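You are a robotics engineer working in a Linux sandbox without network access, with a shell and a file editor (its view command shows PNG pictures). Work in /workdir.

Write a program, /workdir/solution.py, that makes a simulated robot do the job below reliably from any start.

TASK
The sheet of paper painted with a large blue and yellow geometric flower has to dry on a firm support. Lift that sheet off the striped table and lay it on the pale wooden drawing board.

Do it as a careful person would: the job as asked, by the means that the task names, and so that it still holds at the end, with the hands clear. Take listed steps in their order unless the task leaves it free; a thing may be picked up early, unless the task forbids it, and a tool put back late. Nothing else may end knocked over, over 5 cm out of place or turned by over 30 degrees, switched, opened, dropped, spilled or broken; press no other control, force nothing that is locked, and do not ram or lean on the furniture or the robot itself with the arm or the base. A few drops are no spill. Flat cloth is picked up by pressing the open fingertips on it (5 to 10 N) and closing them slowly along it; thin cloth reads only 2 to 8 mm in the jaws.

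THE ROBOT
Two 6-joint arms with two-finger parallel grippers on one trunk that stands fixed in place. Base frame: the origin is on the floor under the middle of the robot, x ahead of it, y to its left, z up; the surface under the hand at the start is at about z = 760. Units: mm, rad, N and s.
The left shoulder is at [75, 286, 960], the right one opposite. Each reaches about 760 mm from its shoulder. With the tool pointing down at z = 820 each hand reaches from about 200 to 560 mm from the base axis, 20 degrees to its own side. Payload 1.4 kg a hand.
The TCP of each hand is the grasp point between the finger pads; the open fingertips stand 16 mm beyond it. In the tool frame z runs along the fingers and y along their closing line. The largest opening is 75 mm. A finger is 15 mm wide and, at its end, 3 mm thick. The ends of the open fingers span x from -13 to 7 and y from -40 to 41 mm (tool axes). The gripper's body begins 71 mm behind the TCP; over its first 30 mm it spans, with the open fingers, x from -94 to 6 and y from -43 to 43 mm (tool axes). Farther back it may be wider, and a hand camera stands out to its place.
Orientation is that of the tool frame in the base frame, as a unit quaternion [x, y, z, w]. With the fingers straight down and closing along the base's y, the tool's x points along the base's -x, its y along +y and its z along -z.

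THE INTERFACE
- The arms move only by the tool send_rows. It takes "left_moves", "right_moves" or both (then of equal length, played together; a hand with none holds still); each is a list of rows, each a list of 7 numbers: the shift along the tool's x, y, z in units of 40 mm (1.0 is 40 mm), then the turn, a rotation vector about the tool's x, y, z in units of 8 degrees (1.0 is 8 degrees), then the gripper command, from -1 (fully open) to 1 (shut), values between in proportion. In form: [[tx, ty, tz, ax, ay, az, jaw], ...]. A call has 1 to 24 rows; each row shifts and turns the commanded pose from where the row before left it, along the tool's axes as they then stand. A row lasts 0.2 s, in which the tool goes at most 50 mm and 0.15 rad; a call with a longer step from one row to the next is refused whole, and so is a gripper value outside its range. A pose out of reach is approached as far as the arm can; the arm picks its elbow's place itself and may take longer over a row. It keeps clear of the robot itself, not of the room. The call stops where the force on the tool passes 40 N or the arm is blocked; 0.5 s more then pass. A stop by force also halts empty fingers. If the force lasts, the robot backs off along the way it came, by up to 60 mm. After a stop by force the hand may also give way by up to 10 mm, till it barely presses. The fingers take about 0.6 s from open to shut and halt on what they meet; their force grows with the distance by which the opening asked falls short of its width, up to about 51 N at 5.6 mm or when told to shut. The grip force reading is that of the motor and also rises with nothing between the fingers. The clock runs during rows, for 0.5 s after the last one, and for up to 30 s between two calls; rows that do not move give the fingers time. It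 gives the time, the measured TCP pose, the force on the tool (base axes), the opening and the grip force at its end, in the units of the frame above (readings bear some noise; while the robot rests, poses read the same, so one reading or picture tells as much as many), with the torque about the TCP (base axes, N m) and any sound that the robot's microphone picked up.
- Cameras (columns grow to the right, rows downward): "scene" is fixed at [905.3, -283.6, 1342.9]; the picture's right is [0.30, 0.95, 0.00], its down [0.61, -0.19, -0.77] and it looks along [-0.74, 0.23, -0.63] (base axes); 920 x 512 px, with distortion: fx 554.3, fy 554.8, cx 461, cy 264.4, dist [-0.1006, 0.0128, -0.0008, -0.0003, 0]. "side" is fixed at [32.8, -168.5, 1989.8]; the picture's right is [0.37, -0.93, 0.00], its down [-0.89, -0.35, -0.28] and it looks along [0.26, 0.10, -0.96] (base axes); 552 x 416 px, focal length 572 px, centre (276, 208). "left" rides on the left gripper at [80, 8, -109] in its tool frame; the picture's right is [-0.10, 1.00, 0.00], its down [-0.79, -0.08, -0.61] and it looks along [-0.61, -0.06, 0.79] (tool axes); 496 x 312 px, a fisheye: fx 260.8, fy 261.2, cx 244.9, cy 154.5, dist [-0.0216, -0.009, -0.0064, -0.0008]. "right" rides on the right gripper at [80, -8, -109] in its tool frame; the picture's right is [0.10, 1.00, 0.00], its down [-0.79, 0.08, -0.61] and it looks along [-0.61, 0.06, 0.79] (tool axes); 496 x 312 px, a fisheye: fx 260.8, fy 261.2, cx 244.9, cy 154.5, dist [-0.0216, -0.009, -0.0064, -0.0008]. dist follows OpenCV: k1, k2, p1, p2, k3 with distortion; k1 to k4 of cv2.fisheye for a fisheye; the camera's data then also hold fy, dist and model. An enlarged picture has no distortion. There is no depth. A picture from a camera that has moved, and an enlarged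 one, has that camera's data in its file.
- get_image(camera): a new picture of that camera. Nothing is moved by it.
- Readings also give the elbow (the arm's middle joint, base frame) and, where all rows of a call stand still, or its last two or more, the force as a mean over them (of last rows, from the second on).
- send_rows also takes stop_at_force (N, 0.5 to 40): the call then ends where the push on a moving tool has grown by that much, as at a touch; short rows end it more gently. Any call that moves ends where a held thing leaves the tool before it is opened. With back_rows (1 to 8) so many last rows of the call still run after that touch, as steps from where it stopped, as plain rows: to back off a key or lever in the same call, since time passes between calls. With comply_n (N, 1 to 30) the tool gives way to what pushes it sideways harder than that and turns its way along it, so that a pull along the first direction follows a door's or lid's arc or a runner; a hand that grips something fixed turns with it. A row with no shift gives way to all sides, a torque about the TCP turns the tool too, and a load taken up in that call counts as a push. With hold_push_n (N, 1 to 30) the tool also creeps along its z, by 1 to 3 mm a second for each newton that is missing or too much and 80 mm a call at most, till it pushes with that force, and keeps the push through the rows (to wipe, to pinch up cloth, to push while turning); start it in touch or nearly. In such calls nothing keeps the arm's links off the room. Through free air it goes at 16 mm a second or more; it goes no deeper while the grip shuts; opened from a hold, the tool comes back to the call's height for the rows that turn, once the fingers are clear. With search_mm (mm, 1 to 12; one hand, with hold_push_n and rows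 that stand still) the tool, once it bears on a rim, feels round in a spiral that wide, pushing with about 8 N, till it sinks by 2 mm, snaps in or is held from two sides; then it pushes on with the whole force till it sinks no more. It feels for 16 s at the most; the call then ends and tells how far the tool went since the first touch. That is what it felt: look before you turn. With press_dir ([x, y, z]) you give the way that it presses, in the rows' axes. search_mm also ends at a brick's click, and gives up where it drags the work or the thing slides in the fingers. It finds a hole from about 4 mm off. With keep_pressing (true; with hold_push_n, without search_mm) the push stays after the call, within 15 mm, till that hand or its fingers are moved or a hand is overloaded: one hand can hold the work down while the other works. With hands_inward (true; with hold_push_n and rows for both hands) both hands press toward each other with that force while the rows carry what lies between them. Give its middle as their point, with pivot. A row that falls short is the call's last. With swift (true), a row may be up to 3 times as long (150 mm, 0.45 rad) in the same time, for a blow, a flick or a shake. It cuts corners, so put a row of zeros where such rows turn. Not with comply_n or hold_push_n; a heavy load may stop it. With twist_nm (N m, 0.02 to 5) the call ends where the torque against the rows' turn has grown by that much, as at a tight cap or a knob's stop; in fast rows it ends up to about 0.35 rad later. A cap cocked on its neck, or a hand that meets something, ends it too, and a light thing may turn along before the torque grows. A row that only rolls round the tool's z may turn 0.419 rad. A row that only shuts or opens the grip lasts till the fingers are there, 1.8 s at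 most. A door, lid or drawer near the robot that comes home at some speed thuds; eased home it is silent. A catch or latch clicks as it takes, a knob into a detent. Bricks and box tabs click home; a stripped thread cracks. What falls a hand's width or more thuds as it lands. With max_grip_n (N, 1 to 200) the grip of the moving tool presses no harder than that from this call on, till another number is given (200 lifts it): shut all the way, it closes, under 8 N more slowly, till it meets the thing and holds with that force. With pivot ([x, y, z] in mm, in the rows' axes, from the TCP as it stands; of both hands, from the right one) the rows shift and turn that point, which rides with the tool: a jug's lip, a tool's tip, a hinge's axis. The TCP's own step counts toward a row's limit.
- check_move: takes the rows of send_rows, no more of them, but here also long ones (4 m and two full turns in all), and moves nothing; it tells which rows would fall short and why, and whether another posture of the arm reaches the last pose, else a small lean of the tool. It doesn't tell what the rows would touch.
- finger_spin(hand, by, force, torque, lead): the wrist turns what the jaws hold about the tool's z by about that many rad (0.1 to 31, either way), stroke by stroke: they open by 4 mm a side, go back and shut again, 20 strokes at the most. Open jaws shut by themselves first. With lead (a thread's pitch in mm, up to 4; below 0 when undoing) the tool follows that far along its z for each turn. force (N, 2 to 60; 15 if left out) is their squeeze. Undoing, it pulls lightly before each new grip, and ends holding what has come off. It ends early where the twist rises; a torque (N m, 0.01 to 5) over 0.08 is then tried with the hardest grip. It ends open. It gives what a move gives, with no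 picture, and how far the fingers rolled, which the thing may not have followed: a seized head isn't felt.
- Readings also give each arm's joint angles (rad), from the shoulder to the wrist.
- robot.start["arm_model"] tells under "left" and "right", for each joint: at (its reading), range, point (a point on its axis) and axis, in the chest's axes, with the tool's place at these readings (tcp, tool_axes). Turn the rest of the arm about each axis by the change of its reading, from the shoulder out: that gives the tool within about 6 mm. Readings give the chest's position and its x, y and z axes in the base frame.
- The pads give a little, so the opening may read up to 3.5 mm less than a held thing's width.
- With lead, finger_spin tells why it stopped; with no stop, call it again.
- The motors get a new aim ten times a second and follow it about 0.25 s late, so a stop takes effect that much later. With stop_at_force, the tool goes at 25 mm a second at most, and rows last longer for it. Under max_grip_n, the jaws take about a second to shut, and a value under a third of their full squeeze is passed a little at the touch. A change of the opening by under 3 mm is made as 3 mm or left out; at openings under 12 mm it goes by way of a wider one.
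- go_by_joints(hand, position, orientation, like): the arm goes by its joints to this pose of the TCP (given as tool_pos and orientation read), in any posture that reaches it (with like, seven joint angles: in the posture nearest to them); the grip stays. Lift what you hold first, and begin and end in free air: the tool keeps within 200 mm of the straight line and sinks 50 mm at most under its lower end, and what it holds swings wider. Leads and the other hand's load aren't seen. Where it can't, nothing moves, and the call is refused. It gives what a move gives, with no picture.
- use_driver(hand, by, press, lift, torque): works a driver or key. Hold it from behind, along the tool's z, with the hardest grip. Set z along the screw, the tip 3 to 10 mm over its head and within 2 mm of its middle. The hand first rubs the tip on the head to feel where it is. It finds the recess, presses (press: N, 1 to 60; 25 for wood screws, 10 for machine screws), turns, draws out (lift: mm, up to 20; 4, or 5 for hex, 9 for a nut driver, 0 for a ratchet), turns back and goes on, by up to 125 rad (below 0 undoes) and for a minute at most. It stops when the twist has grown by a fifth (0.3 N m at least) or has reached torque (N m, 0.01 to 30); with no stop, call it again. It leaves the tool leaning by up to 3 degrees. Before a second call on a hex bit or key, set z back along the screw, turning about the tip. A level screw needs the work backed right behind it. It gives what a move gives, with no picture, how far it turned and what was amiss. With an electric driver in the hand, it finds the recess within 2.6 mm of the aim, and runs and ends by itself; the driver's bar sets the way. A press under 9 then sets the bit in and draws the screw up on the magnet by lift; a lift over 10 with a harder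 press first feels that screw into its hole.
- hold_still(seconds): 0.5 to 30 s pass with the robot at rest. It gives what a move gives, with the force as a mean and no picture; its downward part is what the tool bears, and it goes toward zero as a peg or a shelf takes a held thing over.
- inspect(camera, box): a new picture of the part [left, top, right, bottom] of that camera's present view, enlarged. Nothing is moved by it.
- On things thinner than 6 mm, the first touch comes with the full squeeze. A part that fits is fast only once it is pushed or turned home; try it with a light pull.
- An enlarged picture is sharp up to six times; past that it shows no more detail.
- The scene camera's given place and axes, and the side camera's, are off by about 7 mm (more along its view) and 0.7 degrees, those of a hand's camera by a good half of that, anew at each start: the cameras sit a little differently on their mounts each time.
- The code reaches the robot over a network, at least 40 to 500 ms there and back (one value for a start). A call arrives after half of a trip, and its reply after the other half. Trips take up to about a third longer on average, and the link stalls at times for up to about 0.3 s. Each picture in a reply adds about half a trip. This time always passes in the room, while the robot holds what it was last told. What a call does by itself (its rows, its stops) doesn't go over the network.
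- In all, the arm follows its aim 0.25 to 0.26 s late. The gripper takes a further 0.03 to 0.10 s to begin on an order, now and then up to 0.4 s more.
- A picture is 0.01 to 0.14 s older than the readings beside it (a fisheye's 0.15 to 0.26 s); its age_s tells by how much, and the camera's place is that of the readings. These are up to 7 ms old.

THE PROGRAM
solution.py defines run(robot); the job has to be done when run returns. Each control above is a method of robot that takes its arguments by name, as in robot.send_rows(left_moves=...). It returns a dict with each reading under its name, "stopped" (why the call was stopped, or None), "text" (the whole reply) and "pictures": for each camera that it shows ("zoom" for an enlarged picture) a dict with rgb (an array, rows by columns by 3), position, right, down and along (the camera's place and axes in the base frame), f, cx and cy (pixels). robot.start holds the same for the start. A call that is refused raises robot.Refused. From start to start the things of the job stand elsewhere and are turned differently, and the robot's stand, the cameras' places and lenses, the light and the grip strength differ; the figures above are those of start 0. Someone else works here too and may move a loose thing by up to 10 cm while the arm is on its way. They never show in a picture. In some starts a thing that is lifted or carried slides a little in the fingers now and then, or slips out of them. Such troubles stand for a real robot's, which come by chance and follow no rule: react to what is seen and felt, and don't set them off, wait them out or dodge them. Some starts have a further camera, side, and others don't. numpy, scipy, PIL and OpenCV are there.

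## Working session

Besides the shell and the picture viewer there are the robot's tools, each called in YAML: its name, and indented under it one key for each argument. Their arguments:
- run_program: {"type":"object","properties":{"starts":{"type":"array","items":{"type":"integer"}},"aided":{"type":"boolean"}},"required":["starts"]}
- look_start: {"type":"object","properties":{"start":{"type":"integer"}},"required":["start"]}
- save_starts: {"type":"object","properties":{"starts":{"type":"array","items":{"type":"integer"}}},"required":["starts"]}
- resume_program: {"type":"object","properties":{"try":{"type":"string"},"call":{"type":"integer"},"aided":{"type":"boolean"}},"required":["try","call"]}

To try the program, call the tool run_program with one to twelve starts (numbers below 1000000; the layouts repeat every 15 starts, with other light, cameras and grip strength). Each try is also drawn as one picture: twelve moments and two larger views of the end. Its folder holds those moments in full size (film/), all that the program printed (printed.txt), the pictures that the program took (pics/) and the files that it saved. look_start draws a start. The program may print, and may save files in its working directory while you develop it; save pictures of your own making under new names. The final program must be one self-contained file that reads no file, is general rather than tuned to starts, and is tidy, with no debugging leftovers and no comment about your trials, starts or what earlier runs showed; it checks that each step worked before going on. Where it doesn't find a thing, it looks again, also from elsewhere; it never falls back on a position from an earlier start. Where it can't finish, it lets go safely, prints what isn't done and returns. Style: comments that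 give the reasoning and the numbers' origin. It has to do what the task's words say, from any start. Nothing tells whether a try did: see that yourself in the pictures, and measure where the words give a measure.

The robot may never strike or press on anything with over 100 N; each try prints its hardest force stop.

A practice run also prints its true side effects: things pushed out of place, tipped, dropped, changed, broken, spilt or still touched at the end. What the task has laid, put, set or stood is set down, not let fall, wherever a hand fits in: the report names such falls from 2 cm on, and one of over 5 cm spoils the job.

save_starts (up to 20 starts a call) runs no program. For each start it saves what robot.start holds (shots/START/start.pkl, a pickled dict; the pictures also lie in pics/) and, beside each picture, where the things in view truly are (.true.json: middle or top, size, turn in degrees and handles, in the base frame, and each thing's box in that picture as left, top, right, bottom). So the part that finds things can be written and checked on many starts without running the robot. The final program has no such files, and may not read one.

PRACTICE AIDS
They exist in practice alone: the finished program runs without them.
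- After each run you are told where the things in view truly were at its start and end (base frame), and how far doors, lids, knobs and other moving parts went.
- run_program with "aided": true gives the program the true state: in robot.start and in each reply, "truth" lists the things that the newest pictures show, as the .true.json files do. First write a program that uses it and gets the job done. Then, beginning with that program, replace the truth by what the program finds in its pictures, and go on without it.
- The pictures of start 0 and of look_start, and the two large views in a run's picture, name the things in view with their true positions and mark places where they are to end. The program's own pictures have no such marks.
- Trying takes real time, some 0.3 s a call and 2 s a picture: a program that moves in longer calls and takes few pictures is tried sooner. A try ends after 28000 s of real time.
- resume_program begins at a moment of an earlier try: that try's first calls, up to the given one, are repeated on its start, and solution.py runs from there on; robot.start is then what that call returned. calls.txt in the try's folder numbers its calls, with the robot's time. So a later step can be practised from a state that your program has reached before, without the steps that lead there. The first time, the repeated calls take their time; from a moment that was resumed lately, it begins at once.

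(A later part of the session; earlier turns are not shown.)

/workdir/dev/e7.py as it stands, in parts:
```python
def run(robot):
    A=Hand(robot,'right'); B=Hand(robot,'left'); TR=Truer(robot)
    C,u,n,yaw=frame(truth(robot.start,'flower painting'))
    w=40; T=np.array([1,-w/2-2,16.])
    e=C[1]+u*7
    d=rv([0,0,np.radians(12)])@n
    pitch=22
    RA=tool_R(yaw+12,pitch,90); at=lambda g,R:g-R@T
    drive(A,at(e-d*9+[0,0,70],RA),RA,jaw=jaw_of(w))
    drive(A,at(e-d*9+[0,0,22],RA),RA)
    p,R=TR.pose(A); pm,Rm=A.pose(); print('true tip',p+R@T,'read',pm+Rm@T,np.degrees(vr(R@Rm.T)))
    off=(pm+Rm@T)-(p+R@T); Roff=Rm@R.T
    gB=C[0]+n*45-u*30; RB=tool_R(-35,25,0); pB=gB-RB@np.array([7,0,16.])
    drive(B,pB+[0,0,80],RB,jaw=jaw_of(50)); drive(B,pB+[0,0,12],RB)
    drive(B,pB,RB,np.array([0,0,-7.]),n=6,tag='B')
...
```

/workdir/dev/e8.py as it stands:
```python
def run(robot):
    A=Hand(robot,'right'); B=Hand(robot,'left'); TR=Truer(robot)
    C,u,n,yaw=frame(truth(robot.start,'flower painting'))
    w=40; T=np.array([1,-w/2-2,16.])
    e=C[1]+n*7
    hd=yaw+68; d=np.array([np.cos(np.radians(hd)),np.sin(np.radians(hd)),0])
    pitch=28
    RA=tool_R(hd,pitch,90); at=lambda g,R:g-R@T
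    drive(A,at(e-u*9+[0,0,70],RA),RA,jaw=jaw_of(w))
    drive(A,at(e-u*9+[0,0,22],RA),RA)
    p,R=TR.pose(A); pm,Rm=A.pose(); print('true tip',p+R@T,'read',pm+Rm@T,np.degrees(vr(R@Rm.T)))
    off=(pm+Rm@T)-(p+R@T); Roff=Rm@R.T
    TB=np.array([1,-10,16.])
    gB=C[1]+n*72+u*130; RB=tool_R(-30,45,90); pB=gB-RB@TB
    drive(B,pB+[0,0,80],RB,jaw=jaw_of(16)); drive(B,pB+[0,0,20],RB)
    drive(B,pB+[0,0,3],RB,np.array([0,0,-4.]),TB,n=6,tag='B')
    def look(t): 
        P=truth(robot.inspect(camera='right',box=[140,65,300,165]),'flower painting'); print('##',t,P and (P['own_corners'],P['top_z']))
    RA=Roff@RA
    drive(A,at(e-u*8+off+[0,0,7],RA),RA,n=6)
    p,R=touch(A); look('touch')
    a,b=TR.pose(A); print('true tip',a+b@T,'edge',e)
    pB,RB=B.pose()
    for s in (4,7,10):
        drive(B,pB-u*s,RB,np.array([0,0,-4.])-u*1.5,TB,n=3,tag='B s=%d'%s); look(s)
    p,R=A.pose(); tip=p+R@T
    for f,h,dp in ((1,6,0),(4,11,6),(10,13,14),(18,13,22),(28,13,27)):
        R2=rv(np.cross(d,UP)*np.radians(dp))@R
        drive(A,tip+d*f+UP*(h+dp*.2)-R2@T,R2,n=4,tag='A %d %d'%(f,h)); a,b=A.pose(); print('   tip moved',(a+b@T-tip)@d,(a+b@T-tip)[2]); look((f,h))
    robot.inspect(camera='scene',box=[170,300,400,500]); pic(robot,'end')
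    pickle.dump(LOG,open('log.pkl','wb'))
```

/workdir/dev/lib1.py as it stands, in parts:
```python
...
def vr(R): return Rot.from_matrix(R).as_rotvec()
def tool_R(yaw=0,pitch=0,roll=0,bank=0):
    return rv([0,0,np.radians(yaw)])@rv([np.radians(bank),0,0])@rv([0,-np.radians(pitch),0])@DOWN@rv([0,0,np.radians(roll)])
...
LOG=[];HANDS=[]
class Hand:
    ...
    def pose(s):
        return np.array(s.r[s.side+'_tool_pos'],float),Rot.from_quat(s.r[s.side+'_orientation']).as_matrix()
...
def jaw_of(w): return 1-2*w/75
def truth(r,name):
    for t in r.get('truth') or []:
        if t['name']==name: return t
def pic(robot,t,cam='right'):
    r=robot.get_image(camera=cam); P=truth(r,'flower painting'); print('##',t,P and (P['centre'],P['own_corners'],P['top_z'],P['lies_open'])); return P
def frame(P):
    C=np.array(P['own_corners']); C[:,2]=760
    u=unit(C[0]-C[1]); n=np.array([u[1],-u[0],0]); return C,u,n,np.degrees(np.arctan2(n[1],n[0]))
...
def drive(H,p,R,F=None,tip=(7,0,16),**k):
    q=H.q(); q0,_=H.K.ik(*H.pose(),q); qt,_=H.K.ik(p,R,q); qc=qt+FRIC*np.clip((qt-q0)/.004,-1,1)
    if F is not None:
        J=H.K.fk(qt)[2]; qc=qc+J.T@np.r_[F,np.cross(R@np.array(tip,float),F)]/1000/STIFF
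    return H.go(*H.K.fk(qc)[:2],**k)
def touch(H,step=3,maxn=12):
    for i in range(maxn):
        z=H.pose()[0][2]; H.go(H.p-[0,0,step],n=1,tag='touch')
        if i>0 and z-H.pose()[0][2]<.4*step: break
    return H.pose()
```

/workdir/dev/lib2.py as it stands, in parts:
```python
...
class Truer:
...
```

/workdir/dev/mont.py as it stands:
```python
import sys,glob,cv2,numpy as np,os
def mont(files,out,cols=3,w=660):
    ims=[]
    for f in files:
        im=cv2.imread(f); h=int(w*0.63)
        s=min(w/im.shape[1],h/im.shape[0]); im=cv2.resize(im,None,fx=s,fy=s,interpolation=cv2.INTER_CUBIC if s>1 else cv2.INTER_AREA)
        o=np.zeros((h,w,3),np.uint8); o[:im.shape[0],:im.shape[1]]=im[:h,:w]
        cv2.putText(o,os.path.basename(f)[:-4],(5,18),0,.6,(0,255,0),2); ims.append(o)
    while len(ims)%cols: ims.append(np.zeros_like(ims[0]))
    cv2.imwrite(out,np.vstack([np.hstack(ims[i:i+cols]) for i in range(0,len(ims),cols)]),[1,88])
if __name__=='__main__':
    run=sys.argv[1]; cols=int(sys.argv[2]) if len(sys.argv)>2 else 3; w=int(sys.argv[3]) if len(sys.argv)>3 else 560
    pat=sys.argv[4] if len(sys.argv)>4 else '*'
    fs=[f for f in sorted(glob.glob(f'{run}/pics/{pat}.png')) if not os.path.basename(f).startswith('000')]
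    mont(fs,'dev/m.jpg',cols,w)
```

run_program:
  starts: [7]
  aided: true

```text
start 7: the program ran to its end; ended at 39 s after 30 calls; force stops 0; side effects: painting is still touched; picture: runs/011_start7/film.png
truly, at the start (base frame, mm): flower painting middle [543.0, -70.0, 761.0], its own corners [[464.0, 12.0, 762.0], [475.0, -156.0, 763.0], [620.0, -150.0, 762.0], [614.0, 15.0, 762.0]], 0% lying open; drawing board middle [306.0, 122.0, 763.0], turned 88.0 degrees; paper towel middle [470.0, -245.0, 760.0], its own corners [[417.0, -164.0, 761.0], [390.0, -301.0, 760.0], [523.0, -327.0, 760.0], [549.0, -189.0, 761.0]], 0% lying open; mixing flap middle [490.0, -315.0, 772.0], turned to 180.0 degrees (shut 0.0, open 180.0); bronze pan middle [561.0, -225.0, 767.0], turned -90.0 degrees; copper pan middle [561.0, -241.0, 767.0], turned -90.0 degrees; deep gold pan middle [561.0, -257.0, 767.0], turned -90.0 degrees; olive pan middle [583.0, -225.0, 767.0], turned -90.0 degrees; pearl pink pan middle [561.0, -273.0, 767.0], turned -90.0 degrees; sap green pan middle [583.0, -241.0, 767.0], turned -90.0 degrees; pale gold pan middle [561.0, -289.0, 767.0], turned -90.0 degrees; forest green pan middle [583.0, -257.0, 767.0], turned -90.0 degrees; indigo pan middle [583.0, -273.0, 767.0], turned -90.0 degrees; bright gold pan middle [561.0, -305.0, 767.0], turned -90.0 degrees; black pan middle [612.0, -225.0, 767.0], turned -90.0 degrees; viridian pan middle [583.0, -289.0, 767.0], turned -90.0 degrees
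truly, at the end (base frame, mm): flower painting middle [547.0, -80.0, 761.0], its own corners [[470.0, 3.0, 762.0], [478.0, -166.0, 763.0], [623.0, -161.0, 762.0], [620.0, 4.0, 762.0]], 0% lying open; drawing board middle [306.0, 122.0, 763.0], turned 88.0 degrees; bronze pan middle [561.0, -225.0, 767.0], turned -90.0 degrees; paper towel middle [470.0, -245.0, 760.0], its own corners [[417.0, -164.0, 761.0], [390.0, -301.0, 760.0], [523.0, -327.0, 760.0], [549.0, -189.0, 761.0]], 0% lying open; copper pan middle [561.0, -241.0, 767.0], turned -90.0 degrees; olive pan middle [583.0, -225.0, 767.0], turned -90.0 degrees; sap green pan middle [583.0, -241.0, 767.0], turned -90.0 degrees; deep gold pan middle [561.0, -257.0, 767.0], turned -90.0 degrees; black pan middle [612.0, -225.0, 767.0], turned -90.0 degrees; forest green pan middle [583.0, -257.0, 767.0], turned -90.0 degrees; pearl pink pan middle [561.0, -273.0, 767.0], turned -90.0 degrees; empty pan middle [612.0, -241.0, 767.0], turned -90.0 degrees; indigo pan middle [583.0, -273.0, 767.0], turned -90.0 degrees; fine brush middle [650.0, -172.0, 763.0], turned -170.0 degrees; white pan middle [633.0, -225.0, 767.0], turned -90.0 degrees; pale gold pan middle [561.0, -289.0, 767.0], turned -90.0 degrees
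truly, parts that move: mixing flap turns from 0 (shut) to 180 (open) degrees: 180 at the start, 180 to 180 on the way, 180 at the end
155.54264599  760.        ]
B s=4 t 21.8 cmd [509.1 -21.6 746.6] meas [529.2 -24.6 777.2] dq [-11. -35.  -9. -51.  33. -13.] F [-1.9, 2.1, 5.0] T [0.02, 0.03, 0.01] w 15.7 0.1 
## 4 ([[468.0, 6.0, 762.0], [478.0, -162.0, 763.0], [623.0, -157.0, 762.0], [618.0, 8.0, 762.0]], 763.0)
B s=7 t 24.0 cmd [511.5 -22.1 746.9] meas [530.5 -25.8 777.5] dq [ -9. -35.  -5. -54.  30.  -8.] F [-3.6, 4.3, 5.9] T [-0.01, -0.04, 0.01] w 15.7 0.1 
## 7 ([[470.0, 6.0, 762.0], [478.0, -163.0, 763.0], [623.0, -159.0, 762.0], [620.0, 6.0, 762.0]], 763.0)
B s=10 t 26.0 cmd [509.6 -27.5 746.5] meas [530.6 -26.6 777.2] dq [-15. -38.  -4. -51.  41. -13.] F [-3.2, 4.0, 5.3] T [0.0, 0.0, -0.04] w 15.7 0.0 
## 10 ([[470.0, 5.0, 762.0], [478.0, -163.0, 763.0], [623.0, -160.0, 762.0], [620.0, 6.0, 762.0]], 763.0)
A 1 6 t 28.3 cmd [ 488.8 -152.4  802.2] meas [ 483.8 -153.2  793.2] dq [-1. 19.  4.  3.  0. -3.] F [3.7, 0.2, -4.3] T [0.01, -0.05, 0.04] w 40.0 0.0 
   tip moved 0.9784138951997815 4.272618657550993
## (1, 6) ([[470.0, 5.0, 762.0], [478.0, -164.0, 763.0], [623.0, -160.0, 762.0], [620.0, 5.0, 762.0]], 763.0)
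A 4 11 t 30.6 cmd [ 487.  -155.3  805.9] meas [ 485.1 -154.3  800.1] dq [ 7. 15. -8.  7. 11. -1.] F [7.5, -0.8, -2.2] T [-0.07, 0.05, -0.02] w 40.0 0.0 
   tip moved 3.0587685184459183 10.148841102703841
## (4, 11) ([[470.0, 4.0, 762.0], [478.0, -165.0, 763.0], [623.0, -161.0, 762.0], [620.0, 4.0, 762.0]], 763.0)
A 10 13 t 32.8 cmd [ 487.5 -153.   810.7] meas [ 485.5 -151.4  805.5] dq [  6.  16. -17.  23.   9.  -6.] F [2.2, 0.2, -1.8] T [-0.05, 0.01, 0.0] w 40.0 0.0 
   tip moved 9.611334325347709 14.660019818265255
## (10, 13) ([[470.0, 4.0, 762.0], [478.0, -165.0, 763.0], [623.0, -161.0, 762.0], [620.0, 4.0, 762.0]], 763.0)
A 18 13 t 35.1 cmd [ 485.  -149.3  803. ] meas [ 486.3 -148.2  806.4] dq [ 5. -7. -6. 10.  8. -9.] F [-6.1, 1.3, 2.0] T [-0.09, -0.05, -0.06] w 40.0 0.2 
   tip moved 16.748052620846796 15.185717276133005
## (18, 13) ([[470.0, 3.0, 762.0], [478.0, -166.0, 763.0], [623.0, -161.0, 762.0], [620.0, 4.0, 762.0]], 763.0)
A 28 13 t 37.4 cmd [ 486.4 -140.2  804.1] meas [ 489.2 -139.6  807.9] dq [ 4. -9. -7.  9. 12. -4.] F [0.6, 0.3, 1.7] T [-0.11, 0.02, 0.0] w 40.0 0.1 
   tip moved 28.160679627766424 16.7256327781281
## (28, 13) ([[470.0, 3.0, 762.0], [478.0, -166.0, 763.0], [623.0, -161.0, 762.0], [620.0, 4.0, 762.0]], 763.0)
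## end ([547.0, -80.0, 761.0], [[470.0, 3.0, 762.0], [478.0, -166.0, 763.0], [623.0, -161.0, 762.0], [620.0, 4.0, 762.0]], 763.0, 0.0)
```

```bash
cd /workdir; head -16 runs/011_start7/printed.txt | cut -c1-330; python3 dev/mont.py runs/011_start7 4 480
```

```text
 t 2.9 cmd [ 491.7 -154.7  852.5] meas [ 489.4 -153.1  855.2] dq [ 6. -9.  4.  6.  8. -2.] F [1.6, 0.2, -0.1] T [-0.12, 0.02, 0.03] w 40.0 0.1 
 t 4.2 cmd [ 484.5 -154.3  799.2] meas [ 487.4 -153.7  806. ] dq [  1.  -9. -12.  10.  -1.  -3.] F [-0.8, -0.4, 2.1] T [-0.04, 0.03, 0.02] w 40.0 0.1 
true tip [ 482.94966321 -163.54908145  782.75495523] read [ 482.66026201 -164.72649826  781.56741479] [-1.7351413   2.80032448 -1.72136232]
 t 10.4 cmd [531.  -20.3 850.2] meas [529.1 -21.3 854.3] dq [  3. -10.   2.   6.   3.   8.] F [-0.7, 1.1, 2.3] T [-0.02, 0.15, -0.01] w 16.0 0.1 
 t 11.7 cmd [532.7 -16.3 789.5] meas [534.4 -19.4 797.1] dq [  3.  -9. -14.  14.   5.   1.] F [-1.8, 0.8, 2.3] T [0.03, 0.08, 0.09] w 16.0 0.2 
B t 13.8 cmd [512.5  -7.2 743.9] meas [529.9 -17.9 777.2] dq [ -2. -40. -13. -47.  16.  -7.] F [-2.5, 1.7, 6.0] T [0.01, 0.1, -0.03] w 15.7 0.1 
 t 16.0 cmd [ 483.6 -156.3  787.2] meas [ 484.8 -155.3  790.7] dq [  4.  -2. -11.  17.   9.   7.] F [-0.1, 0.2, 0.9] T [-0.11, 0.02, -0.07] w 40.0 0.1 
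touch t 17.1 cmd [ 483.6 -156.3  784.2] meas [ 485.3 -155.1  789.4] dq [  4.  -8. -13.  18.   9.   7.] F [-1.2, 0.2, 1.3] T [-0.02, 0.04, -0.06] w 40.0 0.0 
touch t 18.2 cmd [ 483.6 -156.3  781.2] meas [ 485.6 -155.1  788.9] dq [  4. -12. -15.  22.   9.   7.] F [-1.9, -0.6, 3.3] T [-0.16, 0.03, -0.05] w 40.0 0.1 
## touch ([[468.0, 12.0, 762.0], [476.0, -157.0, 763.0], [621.0, -153.0, 762.0], [618.0, 12.0, 762.0]], 763.0)
true tip [ 481.3438006  -162.55436112  765.42751342] edge [ 481.98504311 -155.54264599  760.        ]
B s=4 t 21.8 cmd [509.1 -21.6 746.6] meas [529.2 -24.6 777.2] dq [-11. -35.  -9. -51.  33. -13.] F [-1.9, 2.1, 5.0] T [0.02, 0.03, 0.01] w 15.7 0.1 
## 4 ([[468.0, 6.0, 762.0], [478.0, -162.0, 763.0], [623.0, -157.0, 762.0], [618.0, 8.0, 762.0]], 763.0)
B s=7 t 24.0 cmd [511.5 -22.1 746.9] meas [530.5 -25.8 777.5] dq [ -9. -35.  -5. -54.  30.  -8.] F [-3.6, 4.3, 5.9] T [-0.01, -0.04, 0.01] w 15.7 0.1 
## 7 ([[470.0, 6.0, 762.0], [478.0, -163.0, 763.0], [623.0, -159.0, 762.0], [620.0, 6.0, 762.0]], 763.0)
B s=10 t 26.0 cmd [509.6 -27.5 746.5] meas [530.6 -26.6 777.2] dq [-15. -38.  -4. -51.  41. -13.] F [-3.2, 4.0, 5.3] T [0.0, 0.0, -0.04] w 15.7 0.0 
```

View /workdir/dev/m.jpg

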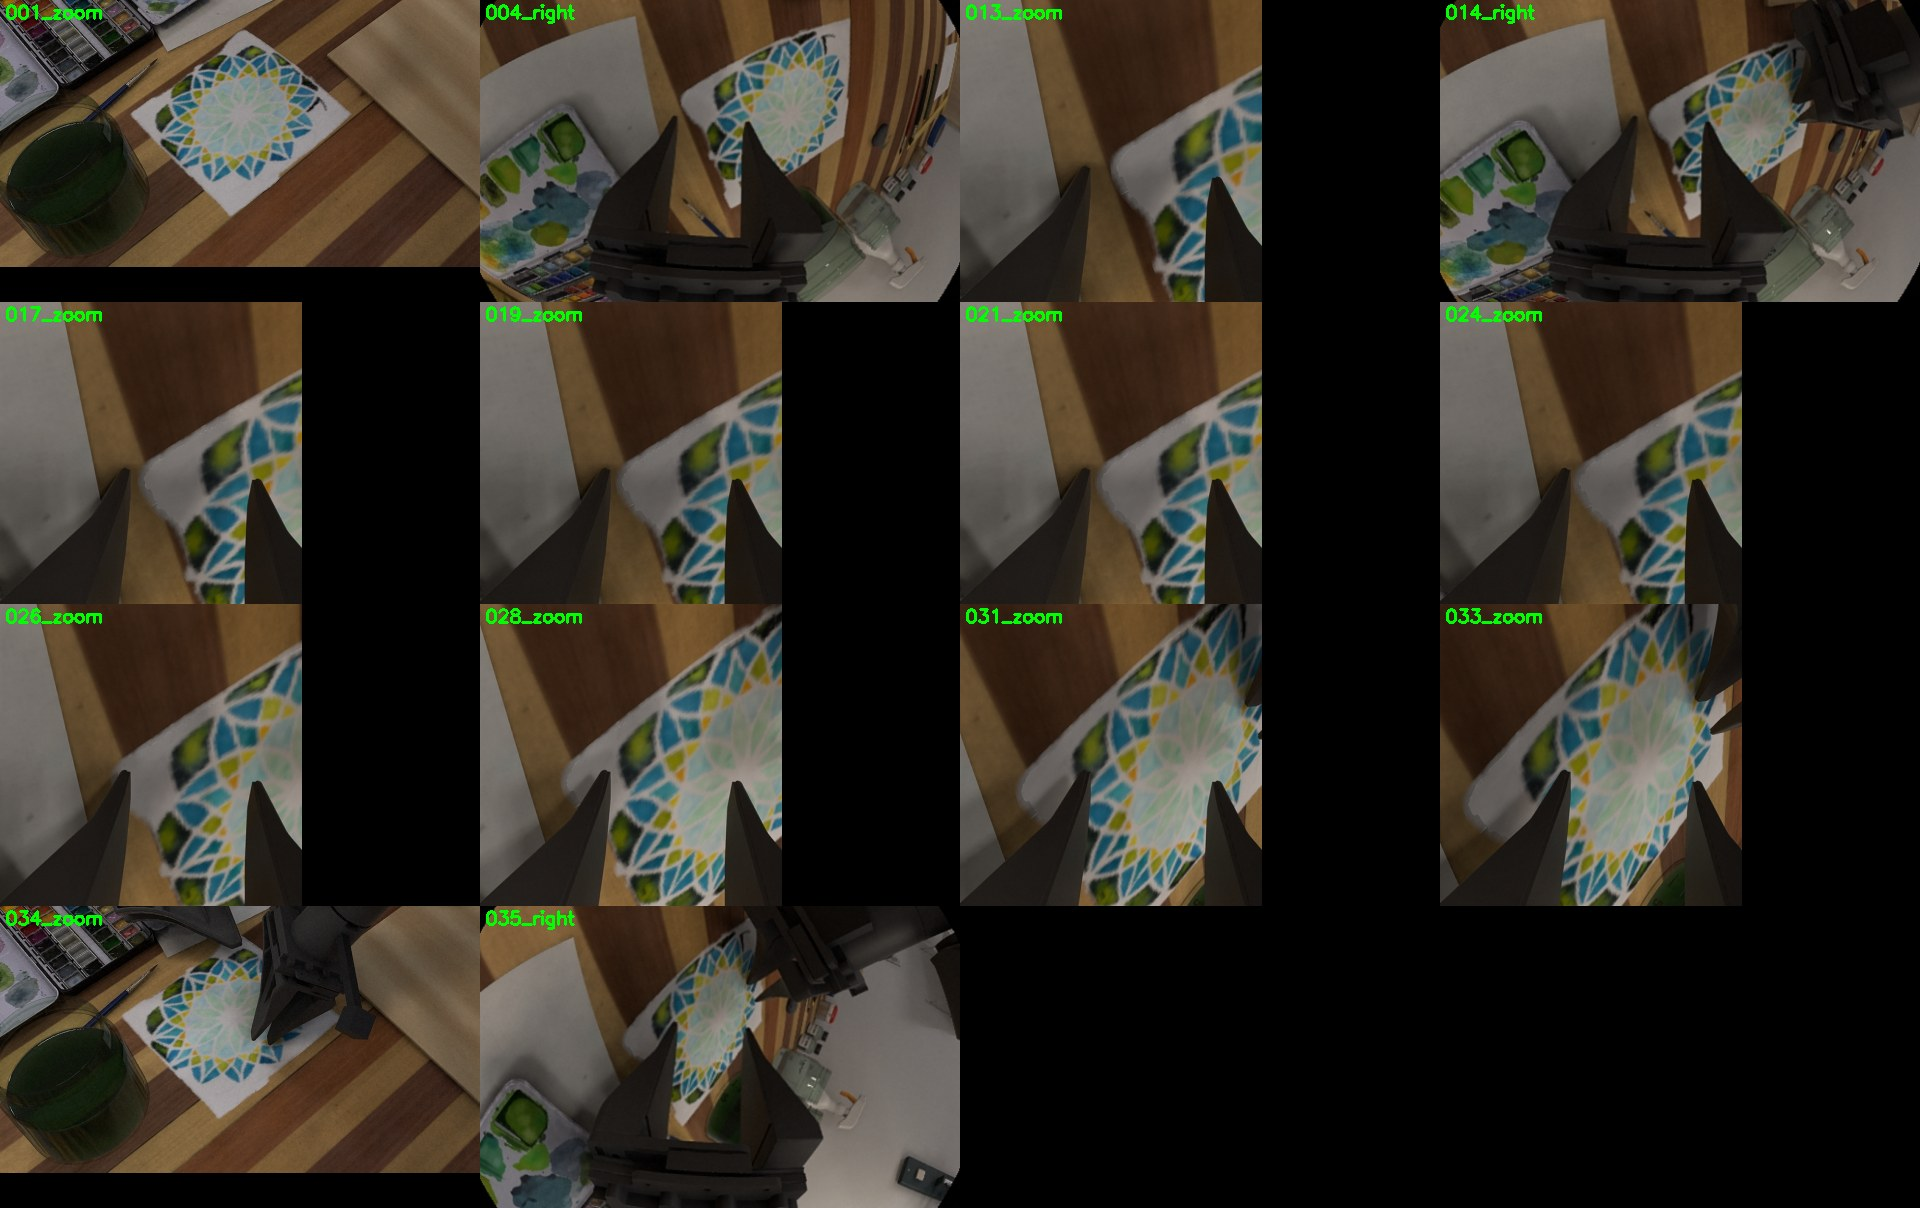

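```bash
cd /workdir; python3 - <<'E'
s=open('dev/e8.py').read()
s=s.replace("pitch=28","pitch=22").replace("box=[140,65,300,165]","box=[150,85,250,165]")
s=s.replace("for s in (4,7,10):","for s in (3,7,11,15,19):")
s=s.replace("((1,6,0),(4,11,6),(10,13,14),(18,13,22),(28,13,27))","((1,7,0),(4,13,8),(10,15,18),(18,15,26),(28,15,32))")
open('dev/e8.py','w').write(s)
E
cat dev/lib1.py dev/lib2.py dev/e8.py > solution.py
```

```text
(no output)
```

run_program:
  starts: [7]
  aided: true

```text
start 7: the program ran to its end; ended at 44 s after 34 calls; force stops 0; side effects: painting is still touched; picture: runs/012_start7/film.png
truly, at the start (base frame, mm): flower painting middle [543.0, -70.0, 761.0], its own corners [[464.0, 12.0, 762.0], [475.0, -156.0, 763.0], [620.0, -150.0, 762.0], [614.0, 15.0, 762.0]], 0% lying open; drawing board middle [306.0, 122.0, 763.0], turned 88.0 degrees; paper towel middle [470.0, -245.0, 760.0], its own corners [[417.0, -164.0, 761.0], [390.0, -301.0, 760.0], [523.0, -327.0, 760.0], [549.0, -189.0, 761.0]], 0% lying open; mixing flap middle [490.0, -315.0, 772.0], turned to 180.0 degrees (shut 0.0, open 180.0); bronze pan middle [561.0, -225.0, 767.0], turned -90.0 degrees; copper pan middle [561.0, -241.0, 767.0], turned -90.0 degrees; deep gold pan middle [561.0, -257.0, 767.0], turned -90.0 degrees; olive pan middle [583.0, -225.0, 767.0], turned -90.0 degrees; pearl pink pan middle [561.0, -273.0, 767.0], turned -90.0 degrees; sap green pan middle [583.0, -241.0, 767.0], turned -90.0 degrees; pale gold pan middle [561.0, -289.0, 767.0], turned -90.0 degrees; forest green pan middle [583.0, -257.0, 767.0], turned -90.0 degrees; indigo pan middle [583.0, -273.0, 767.0], turned -90.0 degrees; bright gold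 pan middle [561.0, -305.0, 767.0], turned -90.0 degrees; black pan middle [612.0, -225.0, 767.0], turned -90.0 degrees; viridian pan middle [583.0, -289.0, 767.0], turned -90.0 degrees
truly, at the end (base frame, mm): flower painting middle [547.0, -89.0, 761.0], its own corners [[473.0, -3.0, 762.0], [482.0, -163.0, 773.0], [619.0, -174.0, 762.0], [623.0, -9.0, 762.0]], 0% lying open; drawing board middle [306.0, 122.0, 763.0], turned 88.0 degrees; bronze pan middle [561.0, -225.0, 767.0], turned -90.0 degrees; paper towel middle [470.0, -245.0, 760.0], its own corners [[417.0, -164.0, 761.0], [390.0, -301.0, 760.0], [523.0, -327.0, 760.0], [549.0, -189.0, 761.0]], 0% lying open; copper pan middle [561.0, -241.0, 767.0], turned -90.0 degrees; olive pan middle [583.0, -225.0, 767.0], turned -90.0 degrees; sap green pan middle [583.0, -241.0, 767.0], turned -90.0 degrees; deep gold pan middle [561.0, -257.0, 767.0], turned -90.0 degrees; black pan middle [612.0, -225.0, 767.0], turned -90.0 degrees; forest green pan middle [583.0, -257.0, 767.0], turned -90.0 degrees; pearl pink pan middle [561.0, -273.0, 767.0], turned -90.0 degrees; empty pan middle [612.0, -241.0, 767.0], turned -90.0 degrees; indigo pan middle [583.0, -273.0, 767.0], turned -90.0 degrees; fine brush middle [650.0, -172.0, 763.0], turned -170.0 degrees; white pan middle [633.0, -225.0, 767.0], turned -90.0 degrees; pale gold pan middle [561.0, -289.0, 767.0], turned -90.0 degrees
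truly, parts that move: mixing flap turns from 0 (shut) to 180 (open) degrees: 180 at the start, 180 to 180 on the way, 180 at the end
t 26.3 cmd [513.  -30.5 748.1] meas [532.2 -28.5 777.7] dq [-12. -38.  -7. -32.  48. -12.] F [-0.8, 4.1, 5.3] T [0.01, -0.04, -0.07] w 15.7 0.1 
## 11 ([[472.0, 5.0, 762.0], [478.0, -164.0, 763.0], [623.0, -162.0, 762.0], [622.0, 3.0, 762.0]], 763.0)
B s=15 t 28.4 cmd [510.1 -33.3 745.8] meas [532.6 -29.  777.6] dq [-18. -40.  -1. -45.  51. -17.] F [-2.8, 5.6, 6.2] T [-0.02, -0.05, -0.09] w 15.7 0.0 
## 15 ([[473.0, 5.0, 762.0], [478.0, -164.0, 763.0], [623.0, -163.0, 762.0], [623.0, 2.0, 762.0]], 763.0)
B s=19 t 30.6 cmd [510.1 -39.7 745.9] meas [534.  -30.3 777.4] dq [-21. -38.  -3. -37.  71. -13.] F [-2.6, 5.1, 6.8] T [0.04, -0.03, -0.06] w 15.7 0.1 
## 19 ([[475.0, 5.0, 763.0], [478.0, -164.0, 763.0], [622.0, -165.0, 762.0], [625.0, 0.0, 762.0]], 764.0)
A 1 7 t 32.8 cmd [ 488.5 -149.3  801. ] meas [ 481.5 -152.   791.2] dq [-2. 21.  3. 13.  2. -4.] F [-4.8, -0.6, -1.6] T [0.0, -0.05, -0.05] w 40.0 0.0 
   tip moved -1.5813630937133898 4.692362115817332
## (1, 7) ([[476.0, 4.0, 762.0], [473.0, -165.0, 766.0], [617.0, -171.0, 762.0], [625.0, -6.0, 762.0]], 766.0)
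A 4 13 t 35.1 cmd [ 486.7 -153.1  806.4] meas [ 482.1 -156.4  797.9] dq [ 2. 18. -6. 24. 26. -3.] F [3.0, -0.2, -1.4] T [-0.1, 0.06, -0.07] w 40.0 0.1 
   tip moved -2.411424321461189 9.824824800074907
## (4, 13) ([[475.0, 3.0, 762.0], [475.0, -165.0, 771.0], [618.0, -171.0, 762.0], [625.0, -5.0, 762.0]], 771.0)
A 10 15 t 37.4 cmd [ 487.  -151.5  812.3] meas [ 484.  -155.7  804.7] dq [ -2.  14.  -9.  25.  23. -15.] F [4.7, -0.7, -0.6] T [-0.12, 0.05, -0.03] w 40.0 0.1 
   tip moved 3.484325034754215 15.164493909989233
## (10, 15) ([[475.0, 3.0, 762.0], [481.0, -159.0, 776.0], [619.0, -171.0, 762.0], [625.0, -5.0, 762.0]], 776.0)
A 18 15 t 39.7 cmd [ 484.4 -147.8  804.7] meas [ 486.9 -148.3  809.7] dq [  1. -13.  -4.   5.  10.  -7.] F [-0.4, 0.9, 2.5] T [-0.08, 0.02, 0.0] w 40.0 0.0 
   tip moved 15.66708066785626 19.578278201964395
## (18, 15) ([[473.0, -2.0, 762.0], [481.0, -162.0, 773.0], [618.0, -173.0, 762.0], [623.0, -8.0, 762.0]], 773.0)
A 28 15 t 42.0 cmd [ 486.2 -140.3  806. ] meas [ 488.9 -139.3  811.5] dq [  3. -10. -13.  15.   6. -11.] F [-0.1, -0.5, 2.6] T [-0.12, 0.04, 0.01] w 40.0 0.1 
   tip moved 27.793734194474162 21.36702150988708
## (28, 15) ([[473.0, -3.0, 762.0], [482.0, -163.0, 773.0], [619.0, -174.0, 762.0], [623.0, -9.0, 762.0]], 773.0)
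## end ([547.0, -89.0, 761.0], [[473.0, -3.0, 762.0], [482.0, -163.0, 773.0], [619.0, -174.0, 762.0], [623.0, -9.0, 762.0]], 773.0, 0.0)
```

```bash
cd /workdir; head -22 runs/012_start7/printed.txt | cut -c1-330; python3 dev/mont.py runs/012_start7 4 480
```

```text
 t 2.8 cmd [ 492.4 -152.2  850.9] meas [ 490.2 -151.4  854.3] dq [  5. -14.   7.   1.   7.  -3.] F [-8.0, -0.3, 0.1] T [-0.1, 0.01, -0.03] w 40.0 0.1 
 t 4.2 cmd [ 485.  -151.   797.7] meas [ 488.  -150.3  806.1] dq [  0. -17.  -5.   4.  -2.  -6.] F [1.3, -0.2, 2.4] T [-0.02, 0.06, 0.01] w 40.0 0.1 
true tip [ 482.92875732 -163.10303352  784.57341066] read [ 482.67877208 -163.62193306  782.96538021] [-2.06854787  2.45506956 -1.67040161]
 t 10.8 cmd [531.  -20.3 850.2] meas [530.  -20.6 854.1] dq [  0. -10.   0.   8.  -2.   6.] F [-1.1, 0.4, 1.1] T [0.03, 0.08, 0.07] w 16.0 0.1 
 t 12.2 cmd [532.7 -16.3 789.5] meas [534.3 -19.5 796.8] dq [  3.  -9. -12.  10.   5.   2.] F [-0.3, -1.1, 3.8] T [0.04, 0.07, -0.03] w 16.0 0.1 
B t 14.3 cmd [513.8  -8.1 745. ] meas [530.5 -17.9 777.2] dq [ -3. -40. -13. -42.  11.  -5.] F [-4.4, 3.2, 5.6] T [-0.03, -0.04, 0.07] w 15.7 0.1 
 t 16.4 cmd [ 483.5 -153.5  782.4] meas [ 485.5 -152.2  787.4] dq [  7.  -8. -10.  11.  14.   7.] F [-1.2, -0.4, 0.7] T [-0.04, 0.02, -0.04] w 40.0 0.0 
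touch t 17.5 cmd [ 483.5 -153.5  779.4] meas [ 485.8 -152.1  786.9] dq [  7. -14. -11.  15.  14.   7.] F [0.7, 0.0, 2.7] T [-0.14, 0.03, -0.06] w 40.0 0.2 
touch t 18.6 cmd [ 483.5 -153.5  776.4] meas [ 485.6 -152.1  786.6] dq [  5. -20. -11.  22.  12.   7.] F [1.1, 0.2, 4.4] T [-0.2, 0.04, -0.05] w 40.0 0.1 
## touch ([[469.0, 12.0, 762.0], [476.0, -157.0, 763.0], [621.0, -154.0, 762.0], [619.0, 11.0, 762.0]], 763.0)
true tip [ 480.4647546  -162.16860564  765.35299796] edge [ 481.98504311 -155.54264599  760.        ]
B s=3 t 22.2 cmd [509.5 -21.2 746.3] meas [530.2 -23.5 777.2] dq [-11. -36.  -8. -51.  36.  -7.] F [-3.1, 3.9, 5.2] T [-0.02, -0.1, -0.01] w 15.7 0.0 
## 3 ([[470.0, 8.0, 762.0], [477.0, -160.0, 763.0], [622.0, -157.0, 762.0], [620.0, 8.0, 762.0]], 763.0)
B s=7 t 24.2 cmd [510.7 -24.3 746.5] meas [530.3 -27.  777.3] dq [ -9. -35. -12. -42.  39.  -5.] F [-5.1, 7.2, 7.8] T [-0.09, -0.04, -0.06] w 15.7 0.1 
## 7 ([[470.0, 5.0, 762.0], [478.0, -164.0, 763.0], [623.0, -160.0, 762.0], [620.0, 5.0, 762.0]], 763.0)
B s=11 t 26.3 cmd [513.  -30.5 748.1] meas [532.2 -28.5 777.7] dq [-12. -38.  -7. -32.  48. -12.] F [-0.8, 4.1, 5.3] T [0.01, -0.04, -0.07] w 15.7 0.1 
## 11 ([[472.0, 5.0, 762.0], [478.0, -164.0, 763.0], [623.0, -162.0, 762.0], [622.0, 3.0, 762.0]], 763.0)
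B s=15 t 28.4 cmd [510.1 -33.3 745.8] meas [532.6 -29.  777.6] dq [-18. -40.  -1. -45.  51. -17.] F [-2.8, 5.6, 6.2] T [-0.02, -0.05, -0.09] w 15.7 0.0 
## 15 ([[473.0, 5.0, 762.0], [478.0, -164.0, 763.0], [623.0, -163.0, 762.0], [623.0, 2.0, 762.0]], 763.0)
B s=19 t 30.6 cmd [510.1 -39.7 745.9] meas [534.  -30.3 777.4] dq [-21. -38.  -3. -37.  71. -13.] F [-2.6, 5.1, 6.8] T [0.04, -0.03, -0.06] w 15.7 0.1 
## 19 ([[475.0, 5.0, 763.0], [478.0, -164.0, 763.0], [622.0, -165.0, 762.0], [625.0, 0.0, 762.0]], 764.0)
A 1 7 t 32.8 cmd [ 488.5 -149.3  801. ] meas [ 481.5 -152.   791.2] dq [-2. 21.  3. 13.  2. -4.] F [-4.8, -0.6, -1.6] T [0.0, -0.05, -0.05] w 40.0 0.0 
```

View /workdir/dev/m.jpg

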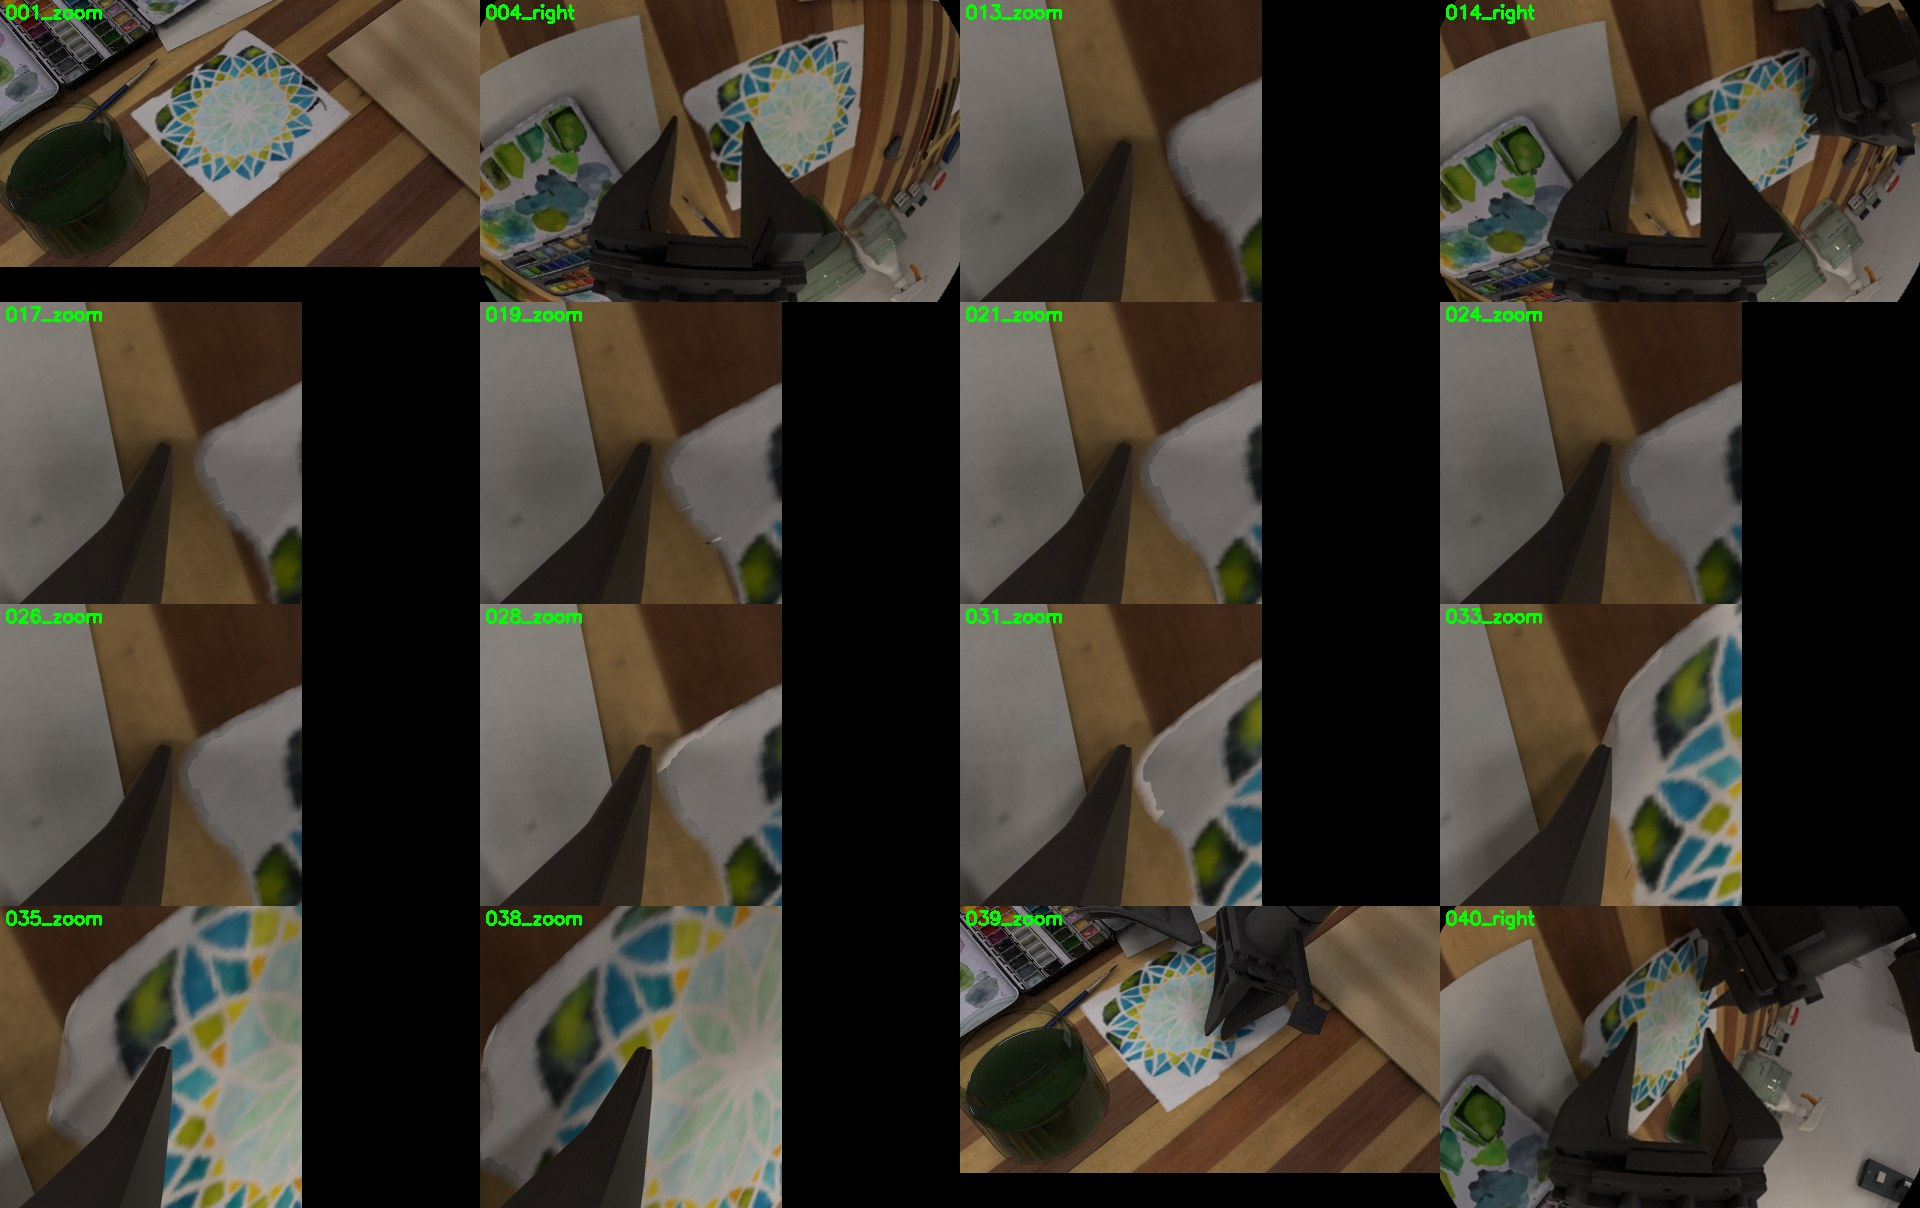

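```bash
cd /workdir; cat > dev/e9.py <<'E'
def run(robot):
    A=Hand(robot,'right'); B=Hand(robot,'left'); TR=Truer(robot)
    C,u,n,yaw=frame(truth(robot.start,'flower painting'))
    w=50; T=np.array([1,-w/2-2,16.])
    hd=yaw+65; d=np.array([np.cos(np.radians(hd)),np.sin(np.radians(hd)),0]); l=np.cross(d,UP)
    e=C[1]+l*8
    pitch=52
    RA=tool_R(hd,pitch,90); at=lambda g,R:g-R@T
    drive(A,at(e-d*7+[0,0,70],RA),RA,jaw=jaw_of(w))
    drive(A,at(e-d*7+[0,0,30],RA),RA)
    p,R=TR.pose(A); pm,Rm=A.pose(); print('true tip',p+R@T,'read',pm+Rm@T,np.degrees(vr(R@Rm.T)))
    off=(pm+Rm@T)-(p+R@T); Roff=Rm@R.T
    TB=np.array([1,-10,16.])
    gB=C[1]+n*80+u*125; RB=tool_R(-30,45,90); pB=gB-RB@TB
    drive(B,pB+[0,0,80],RB,jaw=jaw_of(16)); drive(B,pB+[0,0,20],RB)
    drive(B,pB+[0,0,3],RB,np.array([0,0,-4.]),TB,n=6,tag='B')
    def look(t): 
        P=truth(robot.inspect(camera='right',box=[135,80,245,170]),'flower painting'); print('##',t,P and (P['own_corners'],P['top_z'])); return P
    RA=Roff@RA
    drive(A,at(e-d*6+off+[0,0,9],RA),RA,n=6)
    p,R=touch(A); look('touch')
    pB,RB=B.pose()
    for s in (3,7,11,15,20,25,30):
        drive(B,pB-d*s,RB,np.array([0,0,-4.])-d*1.5,TB,n=3,tag='B s=%d'%s); P=look(s)
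        if s==15 and P['top_z']<765: break
    robot.inspect(camera='scene',box=[170,300,400,500]); pic(robot,'end')
    pickle.dump(LOG,open('log.pkl','wb'))
E
cat dev/lib1.py dev/lib2.py dev/e9.py > solution.py
```

```text
(no output)
```

run_program:
  starts: [7]
  aided: true

```text
start 7: the program ran to its end; ended at 30 s after 21 calls; force stops 0; side effects: painting is still touched; picture: runs/013_start7/film.png
truly, at the start (base frame, mm): flower painting middle [543.0, -70.0, 761.0], its own corners [[464.0, 12.0, 762.0], [475.0, -156.0, 763.0], [620.0, -150.0, 762.0], [614.0, 15.0, 762.0]], 0% lying open; drawing board middle [306.0, 122.0, 763.0], turned 88.0 degrees; paper towel middle [470.0, -245.0, 760.0], its own corners [[417.0, -164.0, 761.0], [390.0, -301.0, 760.0], [523.0, -327.0, 760.0], [549.0, -189.0, 761.0]], 0% lying open; mixing flap middle [490.0, -315.0, 772.0], turned to 180.0 degrees (shut 0.0, open 180.0); bronze pan middle [561.0, -225.0, 767.0], turned -90.0 degrees; copper pan middle [561.0, -241.0, 767.0], turned -90.0 degrees; deep gold pan middle [561.0, -257.0, 767.0], turned -90.0 degrees; olive pan middle [583.0, -225.0, 767.0], turned -90.0 degrees; pearl pink pan middle [561.0, -273.0, 767.0], turned -90.0 degrees; sap green pan middle [583.0, -241.0, 767.0], turned -90.0 degrees; pale gold pan middle [561.0, -289.0, 767.0], turned -90.0 degrees; forest green pan middle [583.0, -257.0, 767.0], turned -90.0 degrees; indigo pan middle [583.0, -273.0, 767.0], turned -90.0 degrees; bright gold pan middle [561.0, -305.0, 767.0], turned -90.0 degrees; black pan middle [612.0, -225.0, 767.0], turned -90.0 degrees; viridian pan middle [583.0, -289.0, 767.0], turned -90.0 degrees
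truly, at the end (base frame, mm): flower painting middle [545.0, -77.0, 762.0], its own corners [[468.0, 7.0, 763.0], [475.0, -161.0, 763.0], [619.0, -159.0, 763.0], [618.0, 6.0, 762.0]], 0% lying open; drawing board middle [306.0, 122.0, 763.0], turned 88.0 degrees; paper towel middle [470.0, -245.0, 760.0], its own corners [[417.0, -164.0, 761.0], [390.0, -301.0, 760.0], [523.0, -327.0, 760.0], [549.0, -189.0, 761.0]], 0% lying open; bronze pan middle [561.0, -225.0, 767.0], turned -90.0 degrees; copper pan middle [561.0, -241.0, 767.0], turned -90.0 degrees; olive pan middle [583.0, -225.0, 767.0], turned -90.0 degrees; deep gold pan middle [561.0, -257.0, 767.0], turned -90.0 degrees; sap green pan middle [583.0, -241.0, 767.0], turned -90.0 degrees; pearl pink pan middle [561.0, -273.0, 767.0], turned -90.0 degrees; forest green pan middle [583.0, -257.0, 767.0], turned -90.0 degrees; black pan middle [612.0, -225.0, 767.0], turned -90.0 degrees; pale gold pan middle [561.0, -289.0, 767.0], turned -90.0 degrees; indigo pan middle [583.0, -273.0, 767.0], turned -90.0 degrees; mixing flap middle [490.0, -315.0, 772.0], turned to 180.0 degrees (shut 0.0, open 180.0); empty pan middle [612.0, -241.0, 767.0], turned -90.0 degrees; empty pan middle [612.0, -257.0, 767.0], turned -90.0 degrees
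truly, parts that move: mixing flap turns from 0 (shut) to 180 (open) degrees: 180 at the start, 180 to 180 on the way, 180 at the end
.3, 1.6] T [-0.14, 0.02, -0.02] w 49.9 0.1 
 t 4.8 cmd [ 478.8 -161.2  814.2] meas [ 481.4 -160.6  821.2] dq [  1. -14.  -4.   1.  -4.  -5.] F [-1.5, -0.8, 2.7] T [0.0, 0.02, 0.03] w 49.9 0.1 
true tip [ 481.82496985 -162.56871587  789.54479875] read [ 479.09220521 -163.92336237  790.06112806] [-1.04666252  3.55349623 -2.11793107]
 t 11.4 cmd [539.3 -24.9 850.1] meas [536.4 -24.6 851.3] dq [ 3. -9.  7.  6.  1.  6.] F [-1.6, 1.5, 2.1] T [-0.01, 0.15, -0.03] w 16.0 0.1 
 t 12.7 cmd [541.1 -20.8 789.4] meas [542.5 -23.5 797.1] dq [  5. -12.  -6.   4.   5.   1.] F [-3.3, 1.8, 3.2] T [0.04, 0.11, 0.11] w 16.0 0.2 
B t 14.8 cmd [524.4 -15.  747.4] meas [539.  -23.4 777.5] dq [ -2. -38.  -8. -36.  11. -12.] F [-3.6, 2.7, 5.1] T [0.0, 0.07, -0.05] w 15.7 0.1 
 t 17.0 cmd [ 474.4 -164.9  795.1] meas [ 475.1 -163.2  798.9] dq [  4. -11.   1.   3.   8.   9.] F [-2.6, 0.6, 2.0] T [-0.12, 0.03, -0.08] w 49.9 0.1 
touch t 18.1 cmd [ 474.4 -164.9  792.1] meas [ 475.  -163.3  798.1] dq [  4. -17.   1.   9.   5.   9.] F [-1.5, 0.3, 2.4] T [-0.09, 0.04, -0.08] w 49.9 0.0 
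touch t 19.2 cmd [ 474.4 -164.9  789.1] meas [ 474.8 -163.2  797.7] dq [  3. -21.   1.  13.  -2.   9.] F [-4.5, 0.3, 5.2] T [-0.17, 0.03, -0.05] w 49.9 0.1 
## touch ([[469.0, 12.0, 762.0], [474.0, -157.0, 763.0], [619.0, -156.0, 762.0], [620.0, 10.0, 762.0]], 763.0)
B s=3 t 21.3 cmd [513.7 -25.8 745. ] meas [536.4 -27.7 777.1] dq [-13. -36.  -6. -60.  38. -16.] F [-3.8, 5.4, 6.2] T [0.05, -0.01, -0.05] w 15.7 0.0 
## 3 ([[467.0, 9.0, 762.0], [475.0, -160.0, 763.0], [620.0, -157.0, 762.0], [617.0, 9.0, 762.0]], 763.0)
B s=7 t 23.5 cmd [512.1 -29.2 743.9] meas [535.7 -29.3 777.6] dq [-16. -38.  -7. -55.  44. -12.] F [-3.2, 4.9, 4.8] T [-0.07, -0.09, 0.05] w 15.7 0.1 
## 7 ([[467.0, 7.0, 762.0], [475.0, -161.0, 763.0], [620.0, -157.0, 762.0], [617.0, 8.0, 762.0]], 763.0)
B s=11 t 25.6 cmd [511.8 -36.  744.9] meas [535.9 -30.2 777.3] dq [-20. -38. -10. -34.  56. -13.] F [-2.8, 6.6, 5.8] T [-0.01, 0.0, -0.06] w 15.7 0.1 
## 11 ([[467.0, 7.0, 762.0], [475.0, -161.0, 763.0], [620.0, -158.0, 762.0], [617.0, 7.0, 762.0]], 763.0)
B s=15 t 27.7 cmd [510.7 -41.1 745.3] meas [536.1 -31.1 777.2] dq [-25. -40.  -6. -37.  65. -13.] F [-2.4, 6.4, 6.2] T [0.02, 0.04, -0.04] w 15.7 0.0 
## 15 ([[468.0, 7.0, 762.0], [475.0, -161.0, 763.0], [619.0, -159.0, 762.0], [618.0, 6.0, 762.0]], 763.0)
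## end ([545.0, -77.0, 761.0], [[468.0, 7.0, 763.0], [475.0, -161.0, 763.0], [619.0, -159.0, 762.0], [618.0, 6.0, 762.0]], 764.0, 0.0)
```

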